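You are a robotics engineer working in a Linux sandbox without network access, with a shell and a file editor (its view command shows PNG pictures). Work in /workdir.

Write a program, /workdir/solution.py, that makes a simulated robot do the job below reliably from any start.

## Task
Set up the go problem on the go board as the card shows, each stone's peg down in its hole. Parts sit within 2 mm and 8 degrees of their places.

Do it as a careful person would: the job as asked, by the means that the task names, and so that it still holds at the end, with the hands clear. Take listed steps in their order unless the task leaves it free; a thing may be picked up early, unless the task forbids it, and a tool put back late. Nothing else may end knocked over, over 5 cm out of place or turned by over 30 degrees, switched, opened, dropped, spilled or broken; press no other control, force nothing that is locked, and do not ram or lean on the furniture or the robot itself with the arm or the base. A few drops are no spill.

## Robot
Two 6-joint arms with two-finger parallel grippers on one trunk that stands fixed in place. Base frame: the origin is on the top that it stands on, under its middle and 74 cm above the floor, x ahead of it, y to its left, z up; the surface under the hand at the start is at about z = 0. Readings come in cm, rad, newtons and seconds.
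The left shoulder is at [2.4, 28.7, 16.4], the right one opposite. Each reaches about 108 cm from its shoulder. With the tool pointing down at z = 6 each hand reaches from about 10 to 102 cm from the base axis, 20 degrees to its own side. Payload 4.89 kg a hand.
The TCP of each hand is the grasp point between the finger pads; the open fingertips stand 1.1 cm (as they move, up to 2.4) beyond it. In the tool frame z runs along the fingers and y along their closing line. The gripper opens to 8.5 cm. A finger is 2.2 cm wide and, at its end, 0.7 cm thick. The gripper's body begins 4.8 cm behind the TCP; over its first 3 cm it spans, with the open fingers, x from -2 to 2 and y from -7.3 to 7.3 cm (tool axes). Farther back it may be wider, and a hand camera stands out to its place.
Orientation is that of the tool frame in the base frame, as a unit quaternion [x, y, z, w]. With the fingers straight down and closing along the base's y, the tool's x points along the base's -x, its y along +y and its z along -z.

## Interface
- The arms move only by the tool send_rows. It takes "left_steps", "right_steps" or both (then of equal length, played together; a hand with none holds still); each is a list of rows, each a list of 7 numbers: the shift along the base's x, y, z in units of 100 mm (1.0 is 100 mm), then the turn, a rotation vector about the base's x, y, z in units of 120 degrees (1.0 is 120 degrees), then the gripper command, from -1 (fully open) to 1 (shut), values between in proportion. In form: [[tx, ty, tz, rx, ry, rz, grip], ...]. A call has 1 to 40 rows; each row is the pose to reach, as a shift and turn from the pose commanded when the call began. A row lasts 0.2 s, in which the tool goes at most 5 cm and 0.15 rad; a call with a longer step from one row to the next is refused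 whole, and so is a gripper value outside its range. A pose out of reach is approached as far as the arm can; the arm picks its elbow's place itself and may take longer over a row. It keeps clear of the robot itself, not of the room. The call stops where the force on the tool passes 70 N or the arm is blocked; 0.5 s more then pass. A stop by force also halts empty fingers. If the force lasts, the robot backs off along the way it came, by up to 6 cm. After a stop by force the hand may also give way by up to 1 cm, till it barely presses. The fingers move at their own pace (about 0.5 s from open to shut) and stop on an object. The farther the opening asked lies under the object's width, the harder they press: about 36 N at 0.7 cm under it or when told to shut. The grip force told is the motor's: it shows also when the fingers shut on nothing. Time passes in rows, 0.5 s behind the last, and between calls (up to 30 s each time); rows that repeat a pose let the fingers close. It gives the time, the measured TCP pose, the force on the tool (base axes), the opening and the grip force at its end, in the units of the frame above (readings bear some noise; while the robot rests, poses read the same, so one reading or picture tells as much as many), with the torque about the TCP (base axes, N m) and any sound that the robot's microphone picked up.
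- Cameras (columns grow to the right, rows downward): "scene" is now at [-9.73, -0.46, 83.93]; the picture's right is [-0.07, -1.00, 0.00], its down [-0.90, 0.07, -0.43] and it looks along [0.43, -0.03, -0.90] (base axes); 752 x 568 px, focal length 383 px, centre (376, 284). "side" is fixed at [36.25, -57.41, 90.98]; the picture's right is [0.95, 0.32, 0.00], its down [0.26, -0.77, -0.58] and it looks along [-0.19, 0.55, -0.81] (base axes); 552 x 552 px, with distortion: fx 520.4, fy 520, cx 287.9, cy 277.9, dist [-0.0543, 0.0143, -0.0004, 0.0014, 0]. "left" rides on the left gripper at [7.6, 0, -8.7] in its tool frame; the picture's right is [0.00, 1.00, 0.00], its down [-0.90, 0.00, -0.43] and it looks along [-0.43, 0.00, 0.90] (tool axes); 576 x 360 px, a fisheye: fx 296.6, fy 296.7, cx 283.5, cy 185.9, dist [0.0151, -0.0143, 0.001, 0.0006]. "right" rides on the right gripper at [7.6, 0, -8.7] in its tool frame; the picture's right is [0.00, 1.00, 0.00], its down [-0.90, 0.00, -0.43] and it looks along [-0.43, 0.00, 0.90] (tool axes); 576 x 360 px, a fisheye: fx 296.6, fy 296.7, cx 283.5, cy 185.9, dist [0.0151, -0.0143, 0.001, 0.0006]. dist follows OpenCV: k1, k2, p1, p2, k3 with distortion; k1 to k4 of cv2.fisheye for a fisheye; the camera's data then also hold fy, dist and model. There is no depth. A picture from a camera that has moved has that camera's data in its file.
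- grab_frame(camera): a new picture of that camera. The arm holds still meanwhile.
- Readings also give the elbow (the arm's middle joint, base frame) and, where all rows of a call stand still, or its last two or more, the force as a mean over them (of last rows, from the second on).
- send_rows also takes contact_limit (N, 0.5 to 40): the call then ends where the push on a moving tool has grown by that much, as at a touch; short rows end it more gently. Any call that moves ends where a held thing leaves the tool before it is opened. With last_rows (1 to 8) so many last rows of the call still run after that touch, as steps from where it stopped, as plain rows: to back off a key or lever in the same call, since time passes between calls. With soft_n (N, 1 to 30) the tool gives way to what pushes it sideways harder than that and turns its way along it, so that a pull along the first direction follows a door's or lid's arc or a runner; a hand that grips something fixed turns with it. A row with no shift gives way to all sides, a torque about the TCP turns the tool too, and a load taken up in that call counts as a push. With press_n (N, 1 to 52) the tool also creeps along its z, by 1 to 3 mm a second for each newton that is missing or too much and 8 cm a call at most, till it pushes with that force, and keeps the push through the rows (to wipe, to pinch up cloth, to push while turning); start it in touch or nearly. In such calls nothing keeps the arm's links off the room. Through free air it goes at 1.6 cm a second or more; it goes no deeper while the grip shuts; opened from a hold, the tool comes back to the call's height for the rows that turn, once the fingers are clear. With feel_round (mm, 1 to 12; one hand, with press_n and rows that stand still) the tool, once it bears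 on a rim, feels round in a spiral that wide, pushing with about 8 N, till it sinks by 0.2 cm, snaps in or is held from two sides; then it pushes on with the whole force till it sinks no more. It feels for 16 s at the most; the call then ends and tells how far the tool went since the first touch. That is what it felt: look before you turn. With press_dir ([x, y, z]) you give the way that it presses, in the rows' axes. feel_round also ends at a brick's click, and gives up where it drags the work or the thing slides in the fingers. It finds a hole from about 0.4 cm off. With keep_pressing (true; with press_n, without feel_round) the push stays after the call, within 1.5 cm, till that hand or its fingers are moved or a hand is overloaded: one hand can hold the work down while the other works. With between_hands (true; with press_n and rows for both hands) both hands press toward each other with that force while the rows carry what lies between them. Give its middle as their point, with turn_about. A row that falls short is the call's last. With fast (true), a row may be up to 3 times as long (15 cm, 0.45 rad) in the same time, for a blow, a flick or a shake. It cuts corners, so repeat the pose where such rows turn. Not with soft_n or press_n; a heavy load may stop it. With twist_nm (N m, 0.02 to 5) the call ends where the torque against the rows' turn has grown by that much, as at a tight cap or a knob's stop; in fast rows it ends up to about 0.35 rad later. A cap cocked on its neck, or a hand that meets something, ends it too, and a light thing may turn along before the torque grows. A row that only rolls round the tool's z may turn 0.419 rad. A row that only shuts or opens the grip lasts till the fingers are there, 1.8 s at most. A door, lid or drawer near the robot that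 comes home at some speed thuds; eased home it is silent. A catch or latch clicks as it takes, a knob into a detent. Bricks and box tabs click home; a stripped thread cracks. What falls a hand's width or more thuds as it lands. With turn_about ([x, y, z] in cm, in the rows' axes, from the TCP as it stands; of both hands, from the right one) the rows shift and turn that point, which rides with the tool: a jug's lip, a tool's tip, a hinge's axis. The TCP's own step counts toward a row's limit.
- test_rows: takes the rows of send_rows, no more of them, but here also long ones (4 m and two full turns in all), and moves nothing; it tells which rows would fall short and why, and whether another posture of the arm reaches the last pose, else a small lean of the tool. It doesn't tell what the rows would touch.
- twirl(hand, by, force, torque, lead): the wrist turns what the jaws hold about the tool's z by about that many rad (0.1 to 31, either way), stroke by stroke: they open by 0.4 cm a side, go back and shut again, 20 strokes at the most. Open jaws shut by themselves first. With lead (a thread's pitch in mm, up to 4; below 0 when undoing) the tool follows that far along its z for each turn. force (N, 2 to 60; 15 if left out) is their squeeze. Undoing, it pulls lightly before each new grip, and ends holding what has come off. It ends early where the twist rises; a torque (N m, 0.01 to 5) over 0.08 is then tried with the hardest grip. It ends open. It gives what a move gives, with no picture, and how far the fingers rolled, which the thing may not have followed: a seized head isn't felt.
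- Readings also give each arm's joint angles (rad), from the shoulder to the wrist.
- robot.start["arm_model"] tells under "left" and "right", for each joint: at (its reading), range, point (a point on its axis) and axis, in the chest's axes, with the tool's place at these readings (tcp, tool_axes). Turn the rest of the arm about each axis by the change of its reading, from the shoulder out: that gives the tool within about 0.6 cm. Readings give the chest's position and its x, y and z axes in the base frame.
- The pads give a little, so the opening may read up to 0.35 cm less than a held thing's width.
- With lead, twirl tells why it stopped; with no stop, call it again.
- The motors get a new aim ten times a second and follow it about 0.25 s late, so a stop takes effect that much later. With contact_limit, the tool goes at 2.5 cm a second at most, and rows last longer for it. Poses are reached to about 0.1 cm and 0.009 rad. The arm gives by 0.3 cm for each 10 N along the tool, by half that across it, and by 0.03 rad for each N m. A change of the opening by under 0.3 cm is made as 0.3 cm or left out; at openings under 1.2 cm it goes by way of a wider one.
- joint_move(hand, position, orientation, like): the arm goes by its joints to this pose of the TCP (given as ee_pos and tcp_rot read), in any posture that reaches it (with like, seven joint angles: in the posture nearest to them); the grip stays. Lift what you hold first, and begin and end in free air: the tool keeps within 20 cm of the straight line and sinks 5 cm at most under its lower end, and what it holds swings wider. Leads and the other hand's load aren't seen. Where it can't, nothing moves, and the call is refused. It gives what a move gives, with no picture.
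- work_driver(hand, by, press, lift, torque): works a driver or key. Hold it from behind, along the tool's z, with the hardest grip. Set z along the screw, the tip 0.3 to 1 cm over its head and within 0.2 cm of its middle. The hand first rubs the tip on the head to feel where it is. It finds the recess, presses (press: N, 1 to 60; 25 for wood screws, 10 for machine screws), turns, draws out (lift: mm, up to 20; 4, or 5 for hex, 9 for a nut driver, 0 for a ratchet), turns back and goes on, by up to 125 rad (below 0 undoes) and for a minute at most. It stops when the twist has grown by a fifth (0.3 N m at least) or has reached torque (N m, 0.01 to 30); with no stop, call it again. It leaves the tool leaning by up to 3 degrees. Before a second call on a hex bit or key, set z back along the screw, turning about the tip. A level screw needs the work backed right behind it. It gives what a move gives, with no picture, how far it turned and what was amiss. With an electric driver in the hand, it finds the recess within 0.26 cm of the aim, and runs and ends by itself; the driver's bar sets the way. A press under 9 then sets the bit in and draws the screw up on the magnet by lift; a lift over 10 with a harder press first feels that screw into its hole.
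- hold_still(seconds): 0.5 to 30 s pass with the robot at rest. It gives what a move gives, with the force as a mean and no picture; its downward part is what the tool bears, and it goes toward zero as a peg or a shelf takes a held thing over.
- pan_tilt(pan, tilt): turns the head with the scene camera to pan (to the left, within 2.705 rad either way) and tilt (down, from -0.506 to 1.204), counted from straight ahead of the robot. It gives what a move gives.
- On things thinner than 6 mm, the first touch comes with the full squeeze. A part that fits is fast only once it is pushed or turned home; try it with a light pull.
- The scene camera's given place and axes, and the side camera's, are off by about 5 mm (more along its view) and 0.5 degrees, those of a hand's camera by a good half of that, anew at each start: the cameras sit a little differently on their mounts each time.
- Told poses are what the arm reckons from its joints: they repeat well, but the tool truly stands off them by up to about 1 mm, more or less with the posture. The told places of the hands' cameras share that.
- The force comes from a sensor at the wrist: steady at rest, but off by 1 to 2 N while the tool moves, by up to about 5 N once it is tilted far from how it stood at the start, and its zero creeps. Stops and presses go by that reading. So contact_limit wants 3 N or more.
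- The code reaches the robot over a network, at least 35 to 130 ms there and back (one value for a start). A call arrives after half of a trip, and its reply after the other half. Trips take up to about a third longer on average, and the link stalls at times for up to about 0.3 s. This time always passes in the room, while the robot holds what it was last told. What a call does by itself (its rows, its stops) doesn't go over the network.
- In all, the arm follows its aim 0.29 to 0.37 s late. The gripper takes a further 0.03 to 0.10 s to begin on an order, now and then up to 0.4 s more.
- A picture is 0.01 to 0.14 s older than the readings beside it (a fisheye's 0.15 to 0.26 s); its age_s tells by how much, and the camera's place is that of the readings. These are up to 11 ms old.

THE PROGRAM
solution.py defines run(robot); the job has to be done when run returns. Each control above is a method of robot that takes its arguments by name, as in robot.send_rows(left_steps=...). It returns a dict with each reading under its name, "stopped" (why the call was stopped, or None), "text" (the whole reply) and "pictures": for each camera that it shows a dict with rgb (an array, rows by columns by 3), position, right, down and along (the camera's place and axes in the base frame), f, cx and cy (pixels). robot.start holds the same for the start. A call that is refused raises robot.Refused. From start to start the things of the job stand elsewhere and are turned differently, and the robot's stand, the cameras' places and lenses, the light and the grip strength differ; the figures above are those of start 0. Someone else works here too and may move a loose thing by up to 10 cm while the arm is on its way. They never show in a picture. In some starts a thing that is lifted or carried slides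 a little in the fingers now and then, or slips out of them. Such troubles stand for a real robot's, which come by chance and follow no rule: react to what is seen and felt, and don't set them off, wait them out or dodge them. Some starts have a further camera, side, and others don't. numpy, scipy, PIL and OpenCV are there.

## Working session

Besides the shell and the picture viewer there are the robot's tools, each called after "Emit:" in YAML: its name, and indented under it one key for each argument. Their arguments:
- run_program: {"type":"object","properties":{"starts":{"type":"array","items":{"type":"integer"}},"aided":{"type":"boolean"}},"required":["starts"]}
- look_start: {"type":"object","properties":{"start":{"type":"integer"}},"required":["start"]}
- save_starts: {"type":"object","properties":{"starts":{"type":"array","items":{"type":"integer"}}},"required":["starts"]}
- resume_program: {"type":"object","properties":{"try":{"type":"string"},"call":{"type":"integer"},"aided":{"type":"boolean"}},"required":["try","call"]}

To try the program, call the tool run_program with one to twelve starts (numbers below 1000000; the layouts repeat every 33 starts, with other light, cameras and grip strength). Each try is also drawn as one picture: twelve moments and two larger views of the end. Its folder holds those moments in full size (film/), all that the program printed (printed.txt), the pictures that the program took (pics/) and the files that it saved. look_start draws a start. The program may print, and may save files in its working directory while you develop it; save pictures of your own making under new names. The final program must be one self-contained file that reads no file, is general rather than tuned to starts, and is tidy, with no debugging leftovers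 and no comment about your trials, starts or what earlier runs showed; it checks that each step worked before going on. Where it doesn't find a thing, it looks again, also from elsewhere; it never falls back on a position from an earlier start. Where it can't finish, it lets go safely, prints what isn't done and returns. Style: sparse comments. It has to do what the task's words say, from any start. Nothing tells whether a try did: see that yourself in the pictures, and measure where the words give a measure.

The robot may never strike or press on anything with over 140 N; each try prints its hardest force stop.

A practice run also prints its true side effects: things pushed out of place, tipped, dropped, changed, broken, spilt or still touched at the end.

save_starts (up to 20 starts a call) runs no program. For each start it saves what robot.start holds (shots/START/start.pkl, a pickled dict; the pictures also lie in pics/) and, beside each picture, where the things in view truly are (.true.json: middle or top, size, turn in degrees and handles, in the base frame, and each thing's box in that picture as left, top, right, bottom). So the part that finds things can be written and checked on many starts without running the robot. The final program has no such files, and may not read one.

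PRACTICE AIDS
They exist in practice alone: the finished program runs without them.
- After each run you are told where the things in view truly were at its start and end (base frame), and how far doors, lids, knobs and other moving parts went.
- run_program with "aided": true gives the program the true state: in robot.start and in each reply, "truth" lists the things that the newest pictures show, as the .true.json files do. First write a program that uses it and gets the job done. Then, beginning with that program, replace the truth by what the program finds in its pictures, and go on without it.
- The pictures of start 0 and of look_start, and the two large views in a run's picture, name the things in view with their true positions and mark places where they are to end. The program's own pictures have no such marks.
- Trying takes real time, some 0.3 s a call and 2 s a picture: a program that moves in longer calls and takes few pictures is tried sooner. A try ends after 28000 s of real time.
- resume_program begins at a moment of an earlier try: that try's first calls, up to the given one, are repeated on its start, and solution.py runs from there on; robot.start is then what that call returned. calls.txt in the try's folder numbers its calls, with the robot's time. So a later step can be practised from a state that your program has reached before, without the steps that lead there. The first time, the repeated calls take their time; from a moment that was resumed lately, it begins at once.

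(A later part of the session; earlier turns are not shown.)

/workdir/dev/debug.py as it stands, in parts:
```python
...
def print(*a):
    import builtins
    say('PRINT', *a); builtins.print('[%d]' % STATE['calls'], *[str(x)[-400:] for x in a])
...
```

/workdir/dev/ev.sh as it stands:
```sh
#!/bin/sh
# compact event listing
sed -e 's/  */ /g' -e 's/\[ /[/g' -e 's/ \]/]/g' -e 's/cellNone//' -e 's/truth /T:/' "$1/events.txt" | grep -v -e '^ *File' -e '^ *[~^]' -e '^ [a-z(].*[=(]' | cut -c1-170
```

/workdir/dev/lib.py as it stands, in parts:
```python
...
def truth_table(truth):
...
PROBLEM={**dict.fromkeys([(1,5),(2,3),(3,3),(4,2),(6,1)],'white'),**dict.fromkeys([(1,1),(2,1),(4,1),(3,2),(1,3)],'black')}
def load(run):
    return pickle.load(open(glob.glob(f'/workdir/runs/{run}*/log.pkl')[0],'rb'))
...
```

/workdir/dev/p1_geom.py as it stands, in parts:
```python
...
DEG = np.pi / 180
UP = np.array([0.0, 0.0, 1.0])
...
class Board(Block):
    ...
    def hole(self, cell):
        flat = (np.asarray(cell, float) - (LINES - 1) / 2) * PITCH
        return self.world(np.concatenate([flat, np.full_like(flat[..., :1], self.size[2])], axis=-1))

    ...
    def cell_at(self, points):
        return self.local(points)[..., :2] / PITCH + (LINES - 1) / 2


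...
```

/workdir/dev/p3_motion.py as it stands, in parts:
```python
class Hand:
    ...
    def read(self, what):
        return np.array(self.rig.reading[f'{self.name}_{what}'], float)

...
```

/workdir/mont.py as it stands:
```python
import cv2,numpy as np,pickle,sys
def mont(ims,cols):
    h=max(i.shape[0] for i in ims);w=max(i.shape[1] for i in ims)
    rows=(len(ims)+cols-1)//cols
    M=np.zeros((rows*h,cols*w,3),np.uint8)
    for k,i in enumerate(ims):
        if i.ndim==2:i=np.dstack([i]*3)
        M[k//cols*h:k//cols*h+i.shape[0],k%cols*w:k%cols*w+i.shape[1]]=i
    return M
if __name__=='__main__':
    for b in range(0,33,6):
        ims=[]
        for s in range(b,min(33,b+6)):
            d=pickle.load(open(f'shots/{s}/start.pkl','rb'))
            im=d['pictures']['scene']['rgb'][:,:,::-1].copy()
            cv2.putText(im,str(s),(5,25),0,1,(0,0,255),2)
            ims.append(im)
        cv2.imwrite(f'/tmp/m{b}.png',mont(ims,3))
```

```bash
cd /workdir; cat > dev/chk.py <<'E'
exec(open('/workdir/dev/lib.py').read())
for f in sorted(glob.glob(f'/workdir/runs/{sys.argv[1]}*/log.pkl')):
    D=pickle.load(open(f,'rb')); l=next(l for l in D['log'][::-1] if sum('go stone' in t['name'] for t in l['truth'])>=10 or l is D['log'][-6]); T=truth_table(l['truth'])
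    got={tuple(np.round(T.board.cell_at(s.at)).astype(int).tolist()):s.colour for s in T.stones}
    err=max(np.linalg.norm(s.at-T.board.hole(np.round(T.board.cell_at(s.at)))-.2*UP) for s in T.stones)
    print(f.split('/')[-2],got==PROBLEM,'err %.2f'%err,'tilt',max(round(s.tilt/DEG) for s in T.stones),end=' | ')
E
python3 dev/chk.py 016; echo; for s in 15 19 54 28; do echo == $s; dev/ev.sh runs/016_start$s | awk '/ plan /{b=""} {b=b"\n"$0} /does not find/{print b}' | grep -v -e fits -e picked | sed -e 's/^\[[0-9]*\/[0-9]*\] peck//' | awk '/^ \[/{n++; if(n<=9) printf "%s;",$0; next} {n=0; print}' | cut -c1-420; done
```

```text
016_start15 True err 0.11 tilt 0 | 016_start19 True err 0.16 tilt 0 | 016_start22 True err 0.14 tilt 0 | 016_start23 True err 0.10 tilt 0 | 016_start28 True err 0.12 tilt 0 | 016_start29 True err 0.16 tilt 0 | 016_start32 True err 0.15 tilt 0 | 016_start42 True err 0.10 tilt 0 | 016_start49 True err 0.10 tilt 0 | 016_start54 True err 0.11 tilt 0 | 016_start59 True err 0.11 tilt 0 | 016_start64 True err 0.11 tilt 0 | 
== 15

[94/27] plan c3.7 right idle25 y267 p14 off[0.75 0. 2.19] h0.9 o3.2 -> (3, 3) y-89 p-35 o3.2 s0.11
[104/29] held [30.42 7.24 7.63] T:white [30.6, 7.3, 7.3] t27 op 2.18
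 [-0. 0.01 0.99] F [-1. 0.22 -0.1]; [-0.01 0. 0.99] F [0.19 -0.8 5.2]; [-0.02 -0.01 0.98] F [-0.01 -0.9 5.4]; [0.23 -0.03 1.01] F [-1.61 -0.37 0.]; [0.23 0. 1.01] F [-1.04 -2.58 5.8]; [0.22 0. 1.01] F [-0.31 -0.8 5.4]; [-0.26 0.05 0.99] F [-0.91 -0.39 0.]; [-0.27 0.04 0.98] F [0.18 -1.1 5.5]; [-0.27 0.03 0.98] F [-1.42 -1.18 7.4];[160/29] PRINT Trying again: the peg does not find the hole.
== 19

[398/98] plan c4.1 left idle14 y274 p7 off[0.75 0. 2.19] h0.9 o3.2 -> (6, 1) y150 p-42 o3.2 s0.12
[408/100] held [17.81 -2.35 7.69] T:white [17.9, -2.3, 7.4] t14 op 2.20
 [0.03 0.03 0.87] F [0.51 0.52 1.]; [0.02 0.03 0.87] F [1.5 0.38 7.3]; [0.05 0.05 0.84] F [2.12 0.72 6.4]; [0.25 0.04 0.82] F [0.02 0.58 0.8]; [0.25 0.03 0.82] F [1.01 0.45 7.3]; [0.25 0.04 0.82] F [0.92 0.4 7.1]; [-0.26 -0.01 0.89] F [0.65 0.48 1.5]; [-0.27 -0. 0.88] F [1.23 0.46 7.5]; [-0.26 0. 0.88] F [0.24 -1.24 10.5];[456/100] PRINT Trying again: the peg does not find the hole.

[658/154] plan c2.4 right idle25 y350 p-14 off[-0.75 0. 2.19] h0.9 o3.2 -> (4, 2) y83 p35 o3.2 s0.11
[668/156] held [20.64 3.42 7.82] T:white [20.6, 3.5, 7.9] t154 op 2.09
 [0.03 0.03 0.72] F [-0.28 -1.04 1.8]; [0.02 0.03 0.72] F [0.35 0.44 7.1]; [0.03 0.03 0.72] F [-1.62 -0.8 7.8]; [0.03 0.03 0.72] F [-1.26 -0.45 7.9]; [0.02 0.03 0.72] F [0.82 -1.82 6.8]; [0.22 -0.01 0.74] F [-0.2 -0.83 1.4]; [0.23 -0.01 0.74] F [-1.65 -0.5 7.7]; [0.23 -0.01 0.74] F [-1.74 -0.61 7.6]; [0.23 -0.01 0.74] F [-1.44 -0.58 7.7];[732/156] PRINT Trying again: the peg does not find the hole.
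== 54

[183/44] plan c5.2 right idle25 y496 p0 off[-0.75 0. 2.19] h0.9 o3.2 -> (1, 5) y100 p49 o3.2 s0.13
[193/46] held [36.94 14.4 7.74] T:white [37.1, 14.4, 7.5] t23 op 2.20
 [0.03 -0.05 0.89] F [0.97 2.06 -0.3]; [0.04 -0.05 0.89] F [0.83 2.39 4.2]; [0.04 -0.05 0.89] F [0.26 2.6 5.1]; [0.21 0.03 0.84] F [1.19 2.13 -0.4]; [0.21 0.03 0.84] F [-0. 2.84 5.1]; [0.22 0.04 0.84] F [0.33 2.99 5.2]; [-0.27 0. 0.9] F [1.17 2.03 -0.8]; [-0.26 0.01 0.89] F [0.47 2.66 5.3]; [-0.26 0. 0.89] F [0.29 2.79 4.9];[241/46] PRINT Trying again: the peg does not find the hole.

[432/89] plan c1.3 left idle25 y344 p49 off[-0.3 0. 1.99] h1.0 o3.2 -> (1, 1) y-87 p0 o3.2 s0.15
[442/91] held [25.81 13.76 7.64] T:black [25.8, 13.8, 7.4] t1 op 2.03
 [0.07 0.08 2.13] F [0.42 0.38 2.]; [0.33 0.08 2.12] F [0.44 0.88 1.5]; [-0.1 0.08 2.13] F [-0.3 0.01 1.5]; [0.09 0.3 2.12] F [0.62 0.57 1.2]; [0.17 -0.15 2.09] F [0.34 0.99 1.5]; [0.67 0.08 2.09] F [0.31 0.29 1.9]; [-0.23 0.16 2.08] F [0.51 0.28 1.3]; [0.98 0.15 2.] F [0.31 0.29 -0.3]; [-0.48 0.14 2.01] F [0.52 0.38 0.];[470/91] PRINT Trying again: the peg does not find the hole.
== 28

[448/105] plan c2.2 left idle25 y92 p49 off[-0.3 0. 1.99] h1.0 o3.2 -> (4, 1) y4 p0 o3.2 s0.15
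[458/107] held [25.25 5.59 7.68] T:black [25.4, 5.6, 7.3] t0 op 2.04
 [-0.05 -0.01 1.11] F [-0.3 0.03 0.6]; [-0.04 -0.01 1.1] F [-5.73 -1.32 6.4]; [-0.07 -0. 0.82] F [-0.56 0.45 1.2]; [0.28 -0.01 1.36] F [-0.07 0.31 1.4]; [0.27 0. 1.36] F [-1.09 1.3 6.7]; [0.28 -0.01 1.36] F [-0.89 1.28 6.7]; [-0.24 0.04 1.15] F [1.21 0.1 1.4]; [-0.19 0.03 0.93] F [1.81 0.05 1.3]; [-0.18 0.04 0.71] F [0.21 0.08 1.1];[506/107] PRINT Trying again: the peg does not find the hole.
```

```bash
cd /workdir; dev/ev.sh runs/016_start54 | grep -e "(1, 1)" -e "PRINT" -e "other place"| cut -c1-130; echo; dev/ev.sh runs/016_start19 | grep -A14 "^.6[3-4][0-9]/.*measure" | head -12; echo; dev/ev.sh runs/016_start28 | sed -n '/^.4[34][0-9]/,/^.506/p' | cut -c1-110 | awk '/peck/{printf "%s ",$5; next} {print}'; echo; for r in runs/016*; do dev/ev.sh $r | grep -B1 -e "plan .* off.*" | grep -A1 " t49 y" | grep -v "^--" | paste - - | sed -e 's/T:.*plan//' -e 's/idle[0-9]*//' | cut -c1-150; done
```

```text
[109/27] plan c0.7 left idle25 y137 p-7 off[0. 0. 1.99] h1.0 o3.2 -> (1, 1) y77 p-7 o3.2 s0.28
[124/30] left black [25.8 13.86 3.19] t0 y0 cell(1, 1) T:black [25.8, 13.9, 3.0] t0
[241/46] PRINT Trying again: the peg does not find the hole.
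[250/49] other place False white [42. -36. 1.] t49 y0 
[432/89] plan c1.3 left idle25 y344 p49 off[-0.3 0. 1.99] h1.0 o3.2 -> (1, 1) y-87 p0 o3.2 s0.15
[470/91] PRINT Trying again: the peg does not find the hole.
[476/93] other place False black [42. 44. 1.3] t0 y0 
[549/110] PRINT All 10 stones are in their holes.
[549/110] PRINT calls 549 pics 110 real 2231 cpu 87

[640/149] measure left white [43.8 -4.99 1.1] t0 y0 
[646/151] fits 49:0.64 0:0.58 180:0.57 90:0.42
[650/152] fits 49:0.58 180:0.54 0:0.49 90:0.37
[653/153] fits 49:0.49 180:0.46 0:0.40 90:0.33
[656/154] fits 49:0.47 180:0.44 0:0.37 90:0.33
[656/154] is white [44.26 -5. 1.] t49 y180  5 T:white [44.2, -4.9, 1.2] t157
[658/154] plan c2.4 right idle25 y350 p-14 off[-0.75 0. 2.19] h0.9 o3.2 -> (4, 2) y83 p35 o3.2 s0.11
[665/155] picked at [44.3 -5. 1.] op 2.09
[668/156] held [20.64 3.42 7.82] T:white [20.6, 3.5, 7.9] t154 op 2.09
[670/156] peck [0.03 0.03 0.72] F [-0.28 -1.04 1.8]
[671/156] peck [0.02 0.03 0.72] F [0.35 0.44 7.1]
[672/156] peck [0.03 0.03 0.72] F [-1.62 -0.8 7.8]

[436/102] measure right black [42. 44. 1.] t49 y0 
[442/104] fits 49:0.52 180:0.44 0:0.37 90:0.29
[446/105] fits 49:0.50 180:0.37 0:0.29 90:0.29
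[446/105] is black [41.99 43.98 1.] t49 y92  3 T:black [42.0, 43.8, 0.8] t49
[448/105] plan c2.2 left idle25 y92 p49 off[-0.3 0. 1.99] h1.0 o3.2 -> (4, 1) y4 p0 o3.2 s0.15
[455/106] picked at [41.99 43.98 1.] op 2.04
[458/107] held [25.25 5.59 7.68] T:black [25.4, 5.6, 7.3] t0 op 2.04
1.11] 1.1] 0.82] 1.36] 1.36] 1.36] 1.15] 0.93] 0.71] 0.46] 0.46] 1.33] 1.33] 1.33] 1.3] 1.29] 1.28] 1.32] 1.32] 1.32] 1.32] 1.32] 1.32] 1.36] 1.35] 1.34] 1.29] 1.29] 1.29] [506/107] PRINT Trying again: the peg does not find the hole.

[94/27] is white [30.03 -10.62 1.] t49 y235  3  c3.7 right  y267 p14 off[0.75 0. 2.19] h0.9 o3.2 -> (3, 3) y-89 p-35 o3.2 s0.11
[329/68] is black [40. 33.96 1.] t49 y239  3  c1.5 left  y239 p49 off[-0.3 0. 1.99] h1.0 o3.2 -> (1, 1) y91 p0 o3.2 s0.15
[378/79] is black [41.99 44. 1.] t49 y67  3  c1.4 left  y67 p49 off[-0.3 0. 1.99] h1.0 o3.2 -> (3, 2) y-13 p0 o3.2 s0.15
[425/90] is white [42.23 -40.62 1.] t49 y176  3  c1.9 right  y356 p0 off[-0.55 0. 2.19] h1.0 o3.2 -> (4, 2) y248 p49 o3.2 s0.28
[214/56] is white [24.03 -29.66 1.] t49 y288  3  c3.9 left  y268 p14 off[0.75 0. 2.19] h0.9 o3.2 -> (6, 1) y-59 p-35 o3.2 s0.11
[353/88] is white [24.05 -29.64 1.] t49 y288  3  c3.9 left  y268 p14 off[0.75 0. 2.19] h0.9 o3.2 -> (6, 1) y-59 p-35 o3.2 s0.11
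[376/93] is white [24.06 -29.65 1.] t49 y288  3  c4.0 left  y448 p-14 off[-0.75 0. 2.19] h0.9 o3.2 -> (6, 1) y-59 p35 o3.2 s0.11
[396/98] is white [23.97 -29.64 1.] t49 y284  3  c4.1 left  y274 p7 off[0.75 0. 2.19] h0.9 o3.2 -> (6, 1) y150 p-42 o3.2 s0.12
[480/106] is white [42.04 42.02 1.] t49 y243  3  c1.3 left  y243 p49 off[-0.3 0. 1.99] h1.0 o3.2 -> (6, 1) y38 p0 o3.2 s0.15
[656/154] is white [44.26 -5. 1.] t49 y180  5  c2.4 right  y350 p-14 off[-0.75 0. 2.19] h0.9 o3.2 -> (4, 2) y83 p35 o3.2 s0.11
[807/174] is white [41.9 -42.04 1.] t49 y268  3  c1.4 right  y268 p49 off[-0.3 0. 1.99] h1.0 o3.2 -> (4, 2) y91 p0 o3.2 s0.15
[232/60] is white [41.94 -43.95 1.] t49 y264  3  c1.4 right  y264 p49 off[-0.3 0. 1.99] h1.0 o3.2 -> (4, 2) y90 p0 o3.2 s0.15
[334/84] is black [41.95 44. 1.] t49 y111  3  c1.5 left  y111 p49 off[-0.3 0. 1.99] h1.0 o3.2 -> (2, 1) y-89 p0 o3.2 s0.15
[242/60] is white [42.02 44.05 1.] t49 y248  3  c1.4 left  y248 p49 off[-0.3 0. 1.99] h1.0 o3.2 -> (6, 1) y94 p0 o3.2 s0.15
[294/71] is black [15.61 32.99 1.] t49 y36  3  c8.8 left  y235 p56 off[-0.3 0. 2.19] h1.0 o3.2 -> 49 y292 p56 o3.2 s0.00
[395/94] is black [15.62 32.98 1.] t49 y36  3  c9.8 left  y235 p56 off[-0.3 0. 2.19] h1.0 o3.2 -> 49 y292 p56 o3.2 s0.00
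[420/100] is black [15.61 32.99 1.] t49 y40  3  c9.4 left  y72 p-42 off[0. 0. 2.36] h1.0 o3.2 -> 49 y127 p-42 o3.2 s0.00
[446/105] is black [41.99 43.98 1.] t49 y92  3  c2.2 left  y92 p49 off[-0.3 0. 1.99] h1.0 o3.2 -> (4, 1) y4 p0 o3.2 s0.15
[308/74] is black [38.01 25.95 1.] t49 y243  3  c1.8 left  y243 p42 off[0. 0. 2.36] h0.6 o3.2 -> (3, 2) y443 p-7 o3.2 s0.00
[384/88] is black [30.69 25.82 1.] t49 y4  3  c1.9 left  y4 p49 off[0. 0. 2.36] h0.6 o3.2 -> (4, 1) y8 p0 o3.2 s0.00
[153/41] is black [41.98 43.99 1.] t49 y128  3  c1.2 left  y128 p49 off[-0.3 0. 1.99] h1.0 o3.2 -> (1, 1) y228 p0 o3.2 s0.15
[183/44] is white [35.65 -30.29 1.] t49 y284  3  c5.2 right  y496 p0 off[-0.75 0. 2.19] h0.9 o3.2 -> (1, 5) y100 p49 o3.2 s0.13
[358/73] is white [42.09 -36.03 1.] t49 y208  3  c1.9 right  y388 p0 off[-0.55 0. 2.19] h1.0 o3.2 -> (4, 2) y250 p49 o3.2 s0.28
[432/89] is black [42.02 44.06 1.] t49 y344  3  c1.3 left  y344 p49 off[-0.3 0. 1.99] h1.0 o3.2 -> (1, 1) y-87 p0 o3.2 s0.15
[522/104] is black [40.02 33.97 1.] t49 y292  3  c1.6 left  y292 p49 off[-0.3 0. 1.99] h1.0 o3.2 -> (4, 1) y10 p0 o3.2 s0.15
[122/32] is white [30.63 -26.62 1.] t49 y51  3  c2.1 right  y222 p0 off[-0.75 0. 2.19] h0.9 o3.2 -> (6, 1) y-76 p49 o3.2 s0.13
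[200/52] is black [41.71 44.02 1.] t49 y96  3  c1.5 left  y276 p-42 off[0.3 0. 1.99] h1.0 o3.2 -> (3, 2) y179 p7 o3.2 s0.32
```

```bash
cd /workdir; ls; ls dev runs; wc -l dev/*.py; cat build.sh
```

```text
build.sh
dev
m2.py
mont.py
pics
runs
shots
solution.py
start0
summ.py
summ2.py
dev:
base.py
cal.pkl
chk.py
crops.py
dbg1.py
dbg2.py
dbg3.py
dbg4.py
dbg5.py
dbg6.py
dbg7.py
dbg8.py
dbg9.py
debug.py
edit.py
ev.sh
exp1.py
exp2.py
gather.py
lib.py
p1_geom.py
p2a_view.py
p2b_board.py
p2c_card.py
p2d_stones.py
p3_motion.py
p4_plan.py
p5_job.py
probe.py
show.py
t_board.py
t_card.py
t_fit.py
t_plan.py
t_spot.py
x_eval.py
x_fit.py
x_fit2.py

runs:
003_start6
004_start0
005_start0
006_start0
007_start12
008_start15
009_start10
009_start14
009_start16
009_start19
009_start21
009_start48
009_start6
009_start9
010_start0
011_start0
012_start0
013_start0
013_start10
013_start14
013_start6
014_start10
015_start10
016_start15
016_start19
016_start22
016_start23
016_start28
016_start29
016_start32
016_start42
016_start49
016_start54
016_start59
016_start64
    30 dev/base.py
     6 dev/chk.py
    24 dev/crops.py
    10 dev/dbg1.py
    14 dev/dbg2.py
    31 dev/dbg3.py
    22 dev/dbg4.py
     7 dev/dbg5.py
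    18 dev/dbg6.py
    17 dev/dbg7.py
    13 dev/dbg8.py
     7 dev/dbg9.py
    86 dev/debug.py
     4 dev/edit.py
    39 dev/exp1.py
     7 dev/exp2.py
    63 dev/gather.py
    58 dev/lib.py
   354 dev/p1_geom.py
    64 dev/p2a_view.py
   149 dev/p2b_board.py
    64 dev/p2c_card.py
   150 dev/p2d_stones.py
   209 dev/p3_motion.py
   195 dev/p4_plan.py
   484 dev/p5_job.py
    33 dev/probe.py
     9 dev/show.py
    19 dev/t_board.py
    18 dev/t_card.py
    22 dev/t_fit.py
    20 dev/t_plan.py
    32 dev/t_spot.py
    13 dev/x_eval.py
    61 dev/x_fit.py
    63 dev/x_fit2.py
  2415 total
#!/bin/sh
cd /workdir
python3 - "$1" <<'P'
import glob,sys
parts=[open(f).read().strip('\n') for f in sorted(glob.glob('dev/p[1-5]*.py'))]
if sys.argv[1]=='debug': parts.append(open('dev/debug.py').read().strip('\n'))
open('solution.py','w').write('\n\n\n'.join(parts)+'\n')
P
python3 -c "import solution" && wc -l solution.py
```

```bash
cd /workdir; cat dev/p5_job.py
```

```text
class Lookout:
    """Takes the pictures and keeps the table up to date."""

    def __init__(self, rig):
        self.rig, self.table = rig, rig.table

    def view(self, hand=None):
        name = hand.name if hand else 'scene'
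        view = View(self.rig.robot.grab_frame(camera=name)['pictures'][name], hand.mount if hand else np.zeros(6))
        for each in self.rig.hands:
            row = each.pose.as_row()[None]
            for points in (finger_points(each.opening), linkage_points(each.opening)):
                for side in np.split(in_world(row, points)[0], 2):
                    view.hide_hull(side)
            view.hide(each.model.posture(row, each.opening).hand[0])
        view.clear_of_hand = view.visible.copy()
        view.hide(np.vstack([MAST[:12] + [0, 0, 0, 1.2], *(each.spheres() for each in self.rig.hands)]))
        if hand and hand.grip:
            view.hide([(*hand.pose.at + hand.pose.axes @ hand.grip.offset, 1.5)])
        return view

    def try_aim(self, hand, point, distance, earlier=(), slant=0.0):
        """Brings the camera to see the point from so far, unhidden, and from another side than before."""
        bearing = 24 * DEG if distance < 25 else 12 * DEG
        sight = Grip(CAMERA_IN_TOOL + distance * leaning(np.pi, bearing), 0.0)
        rows = np.vstack([sight.rows(point, Planner.YAWS[::2], pitch) for pitch in np.arange(-30, 61, 15) * DEG])
        eyes = in_world(rows, CAMERA_IN_TOOL[None])[:, 0]
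        rays = unit(eyes - point)
        wrist = hand.model.posture(np.vstack([rows, hand.pose.as_row()]), hand.opening).wrist_turn
        costs = (0.1 * np.abs(wrist[:-1] - wrist[-1]) + 0.2 * np.abs(rows[:, 4]) + 1.5 * np.abs(np.arccos(rays[:, 2]) - slant)
                 + 1.0 * self.table.in_shelter(point - 0.8 * UP, eyes))
        for view in earlier:
            costs += 3 * np.maximum(40 * DEG - np.arccos(np.clip(rays @ unit(view.at - point), -1, 1)), 0)
        usable = (self.rig.body_gap(hand, rows, hand.opening) > 0.5) & (self.rig.finger_gap(rows, hand.opening) > 1.5)
        return any(self.rig.try_move(hand, Pose(row[:3], *row[3:])) for row in rows[usable][np.argsort(costs[usable])][:8])

    def aim(self, hand, point, *how):
        if not self.try_aim(hand, point, *how):
            raise Failure(f'the {hand.name} camera cannot see {np.round(point[:2])}')

    def look(self, hand):
        view = self.view(hand)
        view.hide_hull(self.table.card.face_points, 0.6)
        self.note_board(view)
        self.note_things(view)
        return view

    def note_board(self, view):
        """Refits the board and tells which holes show empty."""
        match = match_holes(view, self.table.board)
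        view.empty_cells = set()
        if match and len(match[0]) >= 12:
            board, _, misfit = fit_board([(view, *match)], self.table.board)
            if misfit < 0.5 and board_fills(view, board):
                view.empty_cells = {tuple(cell) for cell in match[0].astype(int).tolist()}
                self.table.stones = [stone for stone in self.table.stones if stone.cell not in view.empty_cells]
                self.table.set_board(board)

    def note_things(self, view):
        table = self.table
        for rack in find_racks(view):
            table.racks = [rack] + [old for old in table.racks if np.linalg.norm(old.at - rack.at) > 12]
        spotted = spot_stones(view, table)
        for stone in list(table.stones):
            ray = unit(view.at - stone.at)
            apart = [np.linalg.norm(np.cross(new.at - stone.at, ray)) for new in spotted]
            if min(apart, default=9) < 1.4:
                new = spotted.pop(int(np.argmin(apart)))
                stone.sightings += 1
                if not stone.measured and new.clarity > stone.clarity:
                    stone.colour, stone.at, stone.floor, stone.clarity = new.colour, new.at, new.floor, new.clarity
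            elif (not stone.cell and ray[2] > 0.75 and not table.in_shelter(stone.at - 0.3 * UP, view.at)
                  and stone_contrast(view, stone.at)[0] < 0.3):
                table.stones.remove(stone)
        for new in spotted:
            if all(np.linalg.norm((new.at - stone.at)[:2]) > 1.7 for stone in table.stones):
                table.stones.append(new)

    def overview(self):
        """Finds board and card from the head, turning it if they do not show."""
        for hand in sorted(self.rig.hands, key=lambda hand: -hand.pose.at[1] * hand.model.side):
            self.rig.park(hand)
        for head in (None, (0.0, 1.1), (0.3, 1.0), (-0.3, 1.0), (0.0, 0.8)):
            if head:
                self.rig.robot.pan_tilt(pan=head[0], tilt=head[1])
            view = self.view()
            board, card = board_outline(view), self.table.card or card_outline(view)
            if board and card:
                self.table.card = card
                self.table.set_board(board.turned_like(self.table.board))
                return
        raise Failure('the board or the card is not in sight')

    def find_board(self, hand):
        """Looks down on the whole board and places it by its holes and its lettering."""
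        views = []
        for _ in range(4):
            self.aim(hand, self.table.board.at, 38, views)
            views.append(self.view(hand))
            rough = (board_outline(views[-1]) or self.table.board).turned_like(self.table.board)
            match = match_holes(views[-1], rough)
            if match:
                board = fit_board([(views[-1], *match)], rough)[0]
                quarters = label_turns(views[-1], board)
                if quarters is not None and board_fills(views[-1], board):
                    self.table.set_board(replace(board, yaw=wrap(board.yaw + quarters * np.pi / 2)))
                    return views[-1], match
        raise Failure('the board is not where it was')

    def calibrate(self, hand):
        """Fits the camera's mount to views of the board's holes from several sides."""
        view, match = self.find_board(hand)
        matches = [(view, *match)]
        for yaw, pitch in ((-100, 0), (0, 25), (80, 0), (-50, -15), (40, 15), (130, 15), (-140, 20)):
            if self.rig.try_move(hand, Pose(self.table.board.at + 11 * UP, hand.model.side * yaw * DEG, pitch * DEG)):
                view = self.view(hand)
                match = match_holes(view, self.table.board)
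                matches += [(view, *match)] if match else []
            if len(matches) == 4:
                board, mount, misfit = fit_board(matches, self.table.board, hand.mount)
                if misfit > 0.35:
                    break
                hand.mount, hand.calibrated = mount, True
                self.table.set_board(board)
                return
        raise Failure(f'the views of the {hand.name} camera do not agree')

    def read_card(self, hand):
        cells, card = {}, self.table.card
        for column, distance, pitch in ((4, 38, -38), (2, 34, -30), (6, 34, -30), (4, 46, -45), (4, 42, -15)):
            sight = Grip(CAMERA_IN_TOOL + distance * leaning(np.pi, 15 * DEG), 0.0)
            if self.rig.try_move(hand, sight.pose(card.diagram(column, 4.5), card.yaw, pitch * DEG)):
                view = self.view(hand)
                found = fit_diagram(view, card_outline(view) or card)
                if found:
                    card = self.table.card = found
                    cells = read_diagram(view, card) | cells
            if len(cells) == LINES ** 2:
                return {cell: colour for cell, colour in cells.items() if colour}
        raise Failure('the card cannot be read')

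    def measure(self, hand, stone):
        """Looks at a stone from several sides until it is plain how it rests; gives its patches, or None."""
        views = []
        for count in range(1, 6):
            if not self.try_aim(hand, stone.at, 17.5, views, 24 * DEG):
                break
            views.append(self.look(hand))
            if stone not in self.table.stones:
                raise Failure('the stone is no longer there')
            patches = [Patch(view, stone, self.table.blocks) for view in views]
            if count >= 2:
                (score, best), (second, _) = fit_stone(patches, stone)[:2]
                if score > 0.15 and 1 - second / score > (0.2, 0.13, 0.08, 0.03)[count - 2] and (count > 2 or not best.rolls):
                    whiteness = np.nansum([stone_contrast(view, best.at)[1] for view in views])
                    stone.colour = 'white' if whiteness > 0 else 'black' if whiteness < 0 else stone.colour
                    stone.at, stone.tilt, stone.yaw, stone.measured, stone.cell = best.at, best.tilt, best.yaw, True, None
                    return patches
        return None


class Job:
    SURVEYS = ([(14, 12), (21, 33), (25, 51), (39, 28)],
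               [(30, 22), (12, 26), (42, 46), (17, 58), (52, 30), (5, 14)],
               [(20, 18), (33, 38), (18, 44), (34, 60), (56, 50), (46, 18)])
    PECKS = [(0, 0), (0.25, 0), (-0.25, 0), (0, 0.25), (0, -0.25), (0.5, 0), (-0.5, 0), (0.75, 0), (-0.75, 0)]

    def __init__(self, robot):
        self.table = Table()
        self.rig = Rig(robot, self.table)
        self.lookout = Lookout(self.rig)
        self.problem = self.plan = None
        self.surveys = 0

    @property
    def done(self):
        return {stone.cell for stone in self.table.stones if self.problem.get(stone.cell) == stone.colour}

    @property
    def open_cells(self):
        return sorted(set(self.problem) - self.done)

    @property
    def loose(self):
        return [stone for stone in self.table.stones if self.problem.get(stone.cell) != stone.colour]

    @property
    def working_hand(self):
        return min(self.rig.hands, key=lambda hand: (not hand.grip, hand.pose.at[2]))

    def hands_for(self, point):
        return sorted(self.rig.hands, key=lambda hand: np.linalg.norm(hand.model.base - point))

    def take_over(self, hand, idle=None):
        """Gets the other arm out of this one's way."""
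        self.rig.park(hand.other, idle)

    def prepare(self):
        for hand in self.rig.hands:
            hand.line(hand.pose.shifted(max(42 - hand.pose.at[2], 0) * UP), settle=0)
        for attempt in range(4):
            try:
                self.lookout.overview()
                for hand in self.rig.hands[::-1 if attempt % 2 else 1]:
                    self.take_over(hand)
                    self.problem = self.problem or self.lookout.read_card(hand)
                    if not hand.calibrated:
                        self.lookout.calibrate(hand)
                        self.sweep(hand, self.SURVEYS[0])
                return
            except Failure as failure:
                print(f'Looking again: {failure}.')
        raise Failure('the board and the card could not be made out')

    def sweep(self, hand, places):
        self.take_over(hand)
        for x, y in places:
            with contextlib.suppress(Failure):
                self.lookout.aim(hand, np.array([x, y * hand.model.side, 0.0]), 33)
                self.lookout.look(hand)

    def look_over_board(self):
        hand = self.working_hand
        self.take_over(hand)
        try:
            view, _ = self.lookout.find_board(hand)
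        except Failure:
            self.lookout.overview()
            view, _ = self.lookout.find_board(hand)
        view.hide_hull(self.table.card.face_points, 0.6)
        self.lookout.note_board(view)
        self.lookout.note_things(view)
        return view

    def search(self):
        """Looks over the table again, from other places each time, until a wanted stone turns up."""
        self.surveys += 1
        self.look_over_board()
        for hand in sorted(self.rig.hands, key=lambda hand: hand.pose.at[2]):
            if not self.missing():
                return
            self.sweep(hand, self.SURVEYS[self.surveys % len(self.SURVEYS)])

    def missing(self):
        wanted = [self.problem[cell] for cell in self.open_cells]
        return any(wanted.count(colour) > sum(stone.colour == colour and stone.failures < 6 for stone in self.loose)
                   for colour in wanted)

    def cells_for(self, stone):
        cells = [cell for cell in best_cells(self.open_cells, self.done) if self.problem[cell] == stone.colour]
        return cells[:2]

    def next_stone(self):
        """Strays on the board first, then the stones that have given least trouble."""
        working = self.working_hand
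        wanted = {self.problem[cell] for cell in self.open_cells}

        def rank(stone):
            stray = self.table.board.covers(stone.at) and (stone.cell is None or stone.cell in self.problem)
            return (stone.failures + 3 * (not stray) + 6 * (not stray and not self.cells_for(stone)) + 1.5 * (stone.sightings < 2)
                    + 0.5 * (self.hands_for(stone.at)[0] is not working) - 0.01 * np.linalg.norm(working.model.base - stone.at))

        return min((stone for stone in self.loose if stone.failures < 6 and (stone.colour in wanted or self.table.board.covers(stone.at))),
                   key=rank, default=None)

    def settle(self, stone):
        """Notes the hole that a measured stone sits in, if it does."""
        cell = tuple(np.round(self.table.board.cell_at(stone.at)).astype(int).tolist())
        if stone.tilt == UPRIGHT and 0 <= min(cell) and max(cell) < LINES and np.linalg.norm(stone.at - self.table.seat(cell)) < 0.35:
            stone.cell, stone.at = cell, self.table.seat(cell)

    def measure(self, stone, hands):
        """Has the stone measured by the first hand that can see it well."""
        stone.measured, stone.cell, stone.clarity = False, None, 0.0
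        for hand in hands:
            self.take_over(hand)
            hand.set_opening(WIDTH + 1.1)
            patches = self.lookout.measure(hand, stone)
            if patches:
                self.settle(stone)
                return patches
        return None

    def handle(self, stone):
        hands = self.hands_for(stone.at)[::-1 if stone.failures % 3 == 2 else 1]
        patches = self.measure(stone, hands)
        if stone not in self.loose:
            return
        plan = patches and plan_move(self.rig, stone, self.cells_for(stone), spare_cells(self.table, stone, self.problem), hands)
        if not plan:
            # A stone is about as wide every way, so the deepest grip takes it to the open mat however it lies.
            stone.measured, stone.tilt, stone.clarity, stone.failures = False, INVERTED, np.inf, stone.failures + 1
            stone.at = np.array([*stone.at[:2], stone.floor + rest_height(INVERTED)])
            plan = plan_move(self.rig, stone, [], [], hands)
        if not plan:
            raise Failure('there is no room to take the stone')
        self.take_over(plan.hand, plan.idle)
        self.plan = plan
        self.pick(plan, patches)
        self.put(plan, plan.leave, holes=stone.measured)

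    def pick(self, plan, patches):
        hand, (_, stone, yaw, pitch, opening, _) = plan.hand, plan.take
        stone.tried += ((hand.name, yaw),)
        hand.set_opening(opening)
        self.rig.move(hand, plan.grip.pose(stone.at + HOVER * UP, yaw, pitch))
        last = Patch(self.lookout.look(hand), stone, self.table.blocks)
        score, seen = fit_place([last], stone, 0.64)
        if stone not in self.table.stones or stone.measured and (score < 0.1 or np.linalg.norm(seen.at - stone.at) > 0.35):
            raise Failure('the stone has moved')
        stone.at = fit_place([*patches, last, last], stone, 0.32)[1].at if stone.measured else stone.at
        grasp = plan.grip.pose(stone.at, yaw, pitch)
        if self.rig.room_beside(grasp.as_row()[None], opening, stone)[0] < 0:
            raise Failure('something is in the way of the fingers')
        hand.line(grasp.shifted(3 * UP), settle=0)
        if hand.lower(grasp, 5) and hand.pose.at[2] > grasp.at[2] + 0.15:
            hand.rise(HOVER)
            raise Failure('the fingers met something')
        hand.set_opening(SQUEEZE)
        if not hand.holds_stone:
            hand.set_opening(opening)
            hand.rise(HOVER)
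            raise Failure('the fingers did not get the stone by its rim')
        self.table.stones.remove(stone)
        hand.grip = plan.grip
        hand.rise(max(self.table.seat((0, 0))[2] + 3.3 - stone.at[2], 3.3))
        self.check_hold(hand)

    def check_hold(self, hand):
        if not hand.holds_stone:
            hand.grip = None
            hand.set_opening(WIDTH + 1.1)
            raise Failure('the stone slipped out')

    def carry(self, hand, pose):
        try:
            self.rig.move(hand, pose, hang=0.8)
        finally:
            self.check_hold(hand)

    def other_place(self, plan, holes):
        """A new place for the stone in the hand, as things stand now."""
        stone, planner = plan.take.stone, Planner(self.rig, plan.hand, plan.idle)
        places = planner.destinations(stone, self.cells_for(stone), spare_cells(self.table, stone, self.problem)) if holes else []
        places += [(9.0, planner.onto_mat, (spot, lean)) for spot in planner.free_spots(stone)
                   for lean in (UPRIGHT, LEANING, -LEANING, LYING, -LYING, INVERTED)]
        leave = planner.leave(plan.grip, stone, places, 30.0)
        if leave is None:
            raise Failure('there is no place for the stone')
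        return leave

    def put(self, plan, leave, holes):
        """Carries the stone over its place and leaves it there, once a look shows that nothing has changed."""
        hand, grip = plan.hand, plan.grip
        for _ in range(4):
            stone = leave.stone
            over = grip.pose(stone.at + (HOVER - 1) * UP, leave.yaw, leave.pitch)
            self.carry(hand, over)
            view = self.lookout.look(hand)
            if stone.cell and not view.empty_cells:
                self.look_over_board()
                self.carry(hand, over)
            planned, stone.at = stone.at, self.table.seat(stone.cell) if stone.cell else stone.at
            rest = grip.pose(stone.at, leave.yaw, leave.pitch)
            if (np.linalg.norm(stone.at - planned) < 0.5 and self.table.is_free(stone.at, stone.floor)
                    and self.rig.room_beside(rest.shifted(leave.short * UP).as_row()[None], leave.opening, stone)[0] > 0):
                break
            leave = self.other_place(plan, holes)
        else:
            raise Failure('the place for the stone does not stay free')
        if stone.cell:
            self.insert(hand, rest, leave.short)
        else:
            hand.line(rest.shifted(2.0 * UP), settle=0)
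            hand.lower(rest.shifted(leave.short * UP), 4)
        hand.set_opening(leave.opening)
        hand.grip = None
        stone.sightings, stone.failures = 2, plan.take.stone.failures
        self.table.stones.append(stone)
        hand.rise(HOVER, settle=1)
        if stone.cell:
            self.check_seated(stone, self.lookout.look(hand))

    def insert(self, hand, seated, short):
        """Lowers the peg into its hole. On the hole's rim it follows the rim's push; beside it, it tries again nearby."""
        for along, aside in self.PECKS:
            aim = seated.shifted(turn(seated.yaw) @ (along, aside, 0))
            hand.line(aim.shifted(1.7 * UP))
            free = hand.read('contact_force')
            hand.lower(aim.shifted(short * UP), 5)
            for pushes in range(5):
                self.check_hold(hand)
                height = hand.pose.at[2] - seated.at[2]
                if height < max(short + 0.1, 0.45):
                    return
                if height > 1.6 or pushes == (2 if height > 0.8 else 4):
                    break
                hand.line(aim.shifted(max(height - 0.25, short) * UP), settle=0)
                aim = aim.shifted(np.clip(0.02 * (hand.read('contact_force') - free), -0.1, 0.1) * [1, 1, 0])
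            hand.rise(max(1.5 - height, 0.5))
        hand.rise(3)
        raise Failure('the peg does not find the hole')

    def check_seated(self, stone, view):
        """Marks a stone that does not show at its seat, to be measured anew."""
        patch = Patch(view, stone)
        score, seen = fit_place([patch], stone, 0.64)
        if score < 0.15 or np.linalg.norm(seen.at - stone.at) > 0.013 * patch.range:
            stone.cell, stone.measured = None, False

    def inspect(self):
        """Checks the finished board from above, and each stone's height from the side."""
        self.look_over_board()
        hand, views = self.working_hand, []
        for _ in range(2):
            self.lookout.aim(hand, self.table.seat(np.mean(list(self.problem), axis=0)), 24, views, 35 * DEG)
            views.append(self.lookout.look(hand))
            for stone in self.table.stones:
                if stone.cell and views[-1].shows(stone.at, 1.3):
                    self.check_seated(stone, views[-1])

    def recover(self, stone):
        """Looks round the place of a mishap."""
        hand = self.working_hand
        stone.failures += 1
        if hand.grip:
            with contextlib.suppress(Failure):
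                self.check_hold(hand)
        with contextlib.suppress(Failure):
            self.lookout.aim(hand, hand.pose.at * [1, 1, 0], 30)
            self.lookout.look(hand)
        self.look_over_board()

    def work(self):
        self.prepare()
        inspections = 0
        for _ in range(50):
            stone = self.next_stone()
            try:
                if self.working_hand.grip:
                    self.put(self.plan, self.other_place(self.plan, holes=False), holes=False)
                elif self.missing() and self.surveys < 7 and not (stone and self.cells_for(stone)):
                    self.search()
                elif stone and (self.open_cells or stone.failures < 2):
                    try:
                        self.handle(stone)
                    except Failure as failure:
                        print(f'Trying again: {failure}.')
                        self.recover(stone)
                elif self.open_cells or inspections == 3:
                    return
                else:
                    inspections += 1
                    self.inspect()
                    if not self.open_cells and not self.next_stone():
                        return
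            except Failure as failure:
                print(f'Trying again: {failure}.')

    def finish(self):
        for hand in sorted(self.rig.hands, key=lambda hand: hand.pose.at[2]):
            if hand.grip:
                hand.lower(hand.pose.shifted((1.5 - hand.pose.at[2]) * UP), 4)
                hand.set_opening(WIDTH + 1.1)
                hand.rise(HOVER)
            with contextlib.suppress(Failure):
                self.rig.park(hand)
        if self.problem is None:
            print('Not done: the card was not read.')
        elif self.open_cells:
            print('Not done:', ', '.join(f'{self.problem[cell]} on {"ABCDEFGHJ"[cell[0]]}{cell[1] + 1}' for cell in self.open_cells))
        else:
            print(f'All {len(self.problem)} stones are in their holes.')


def run(robot):
    job = Job(robot)
    try:
        job.work()
    except Failure as failure:
        print(f'Stopping: {failure}.')
    finally:
        job.finish()
```

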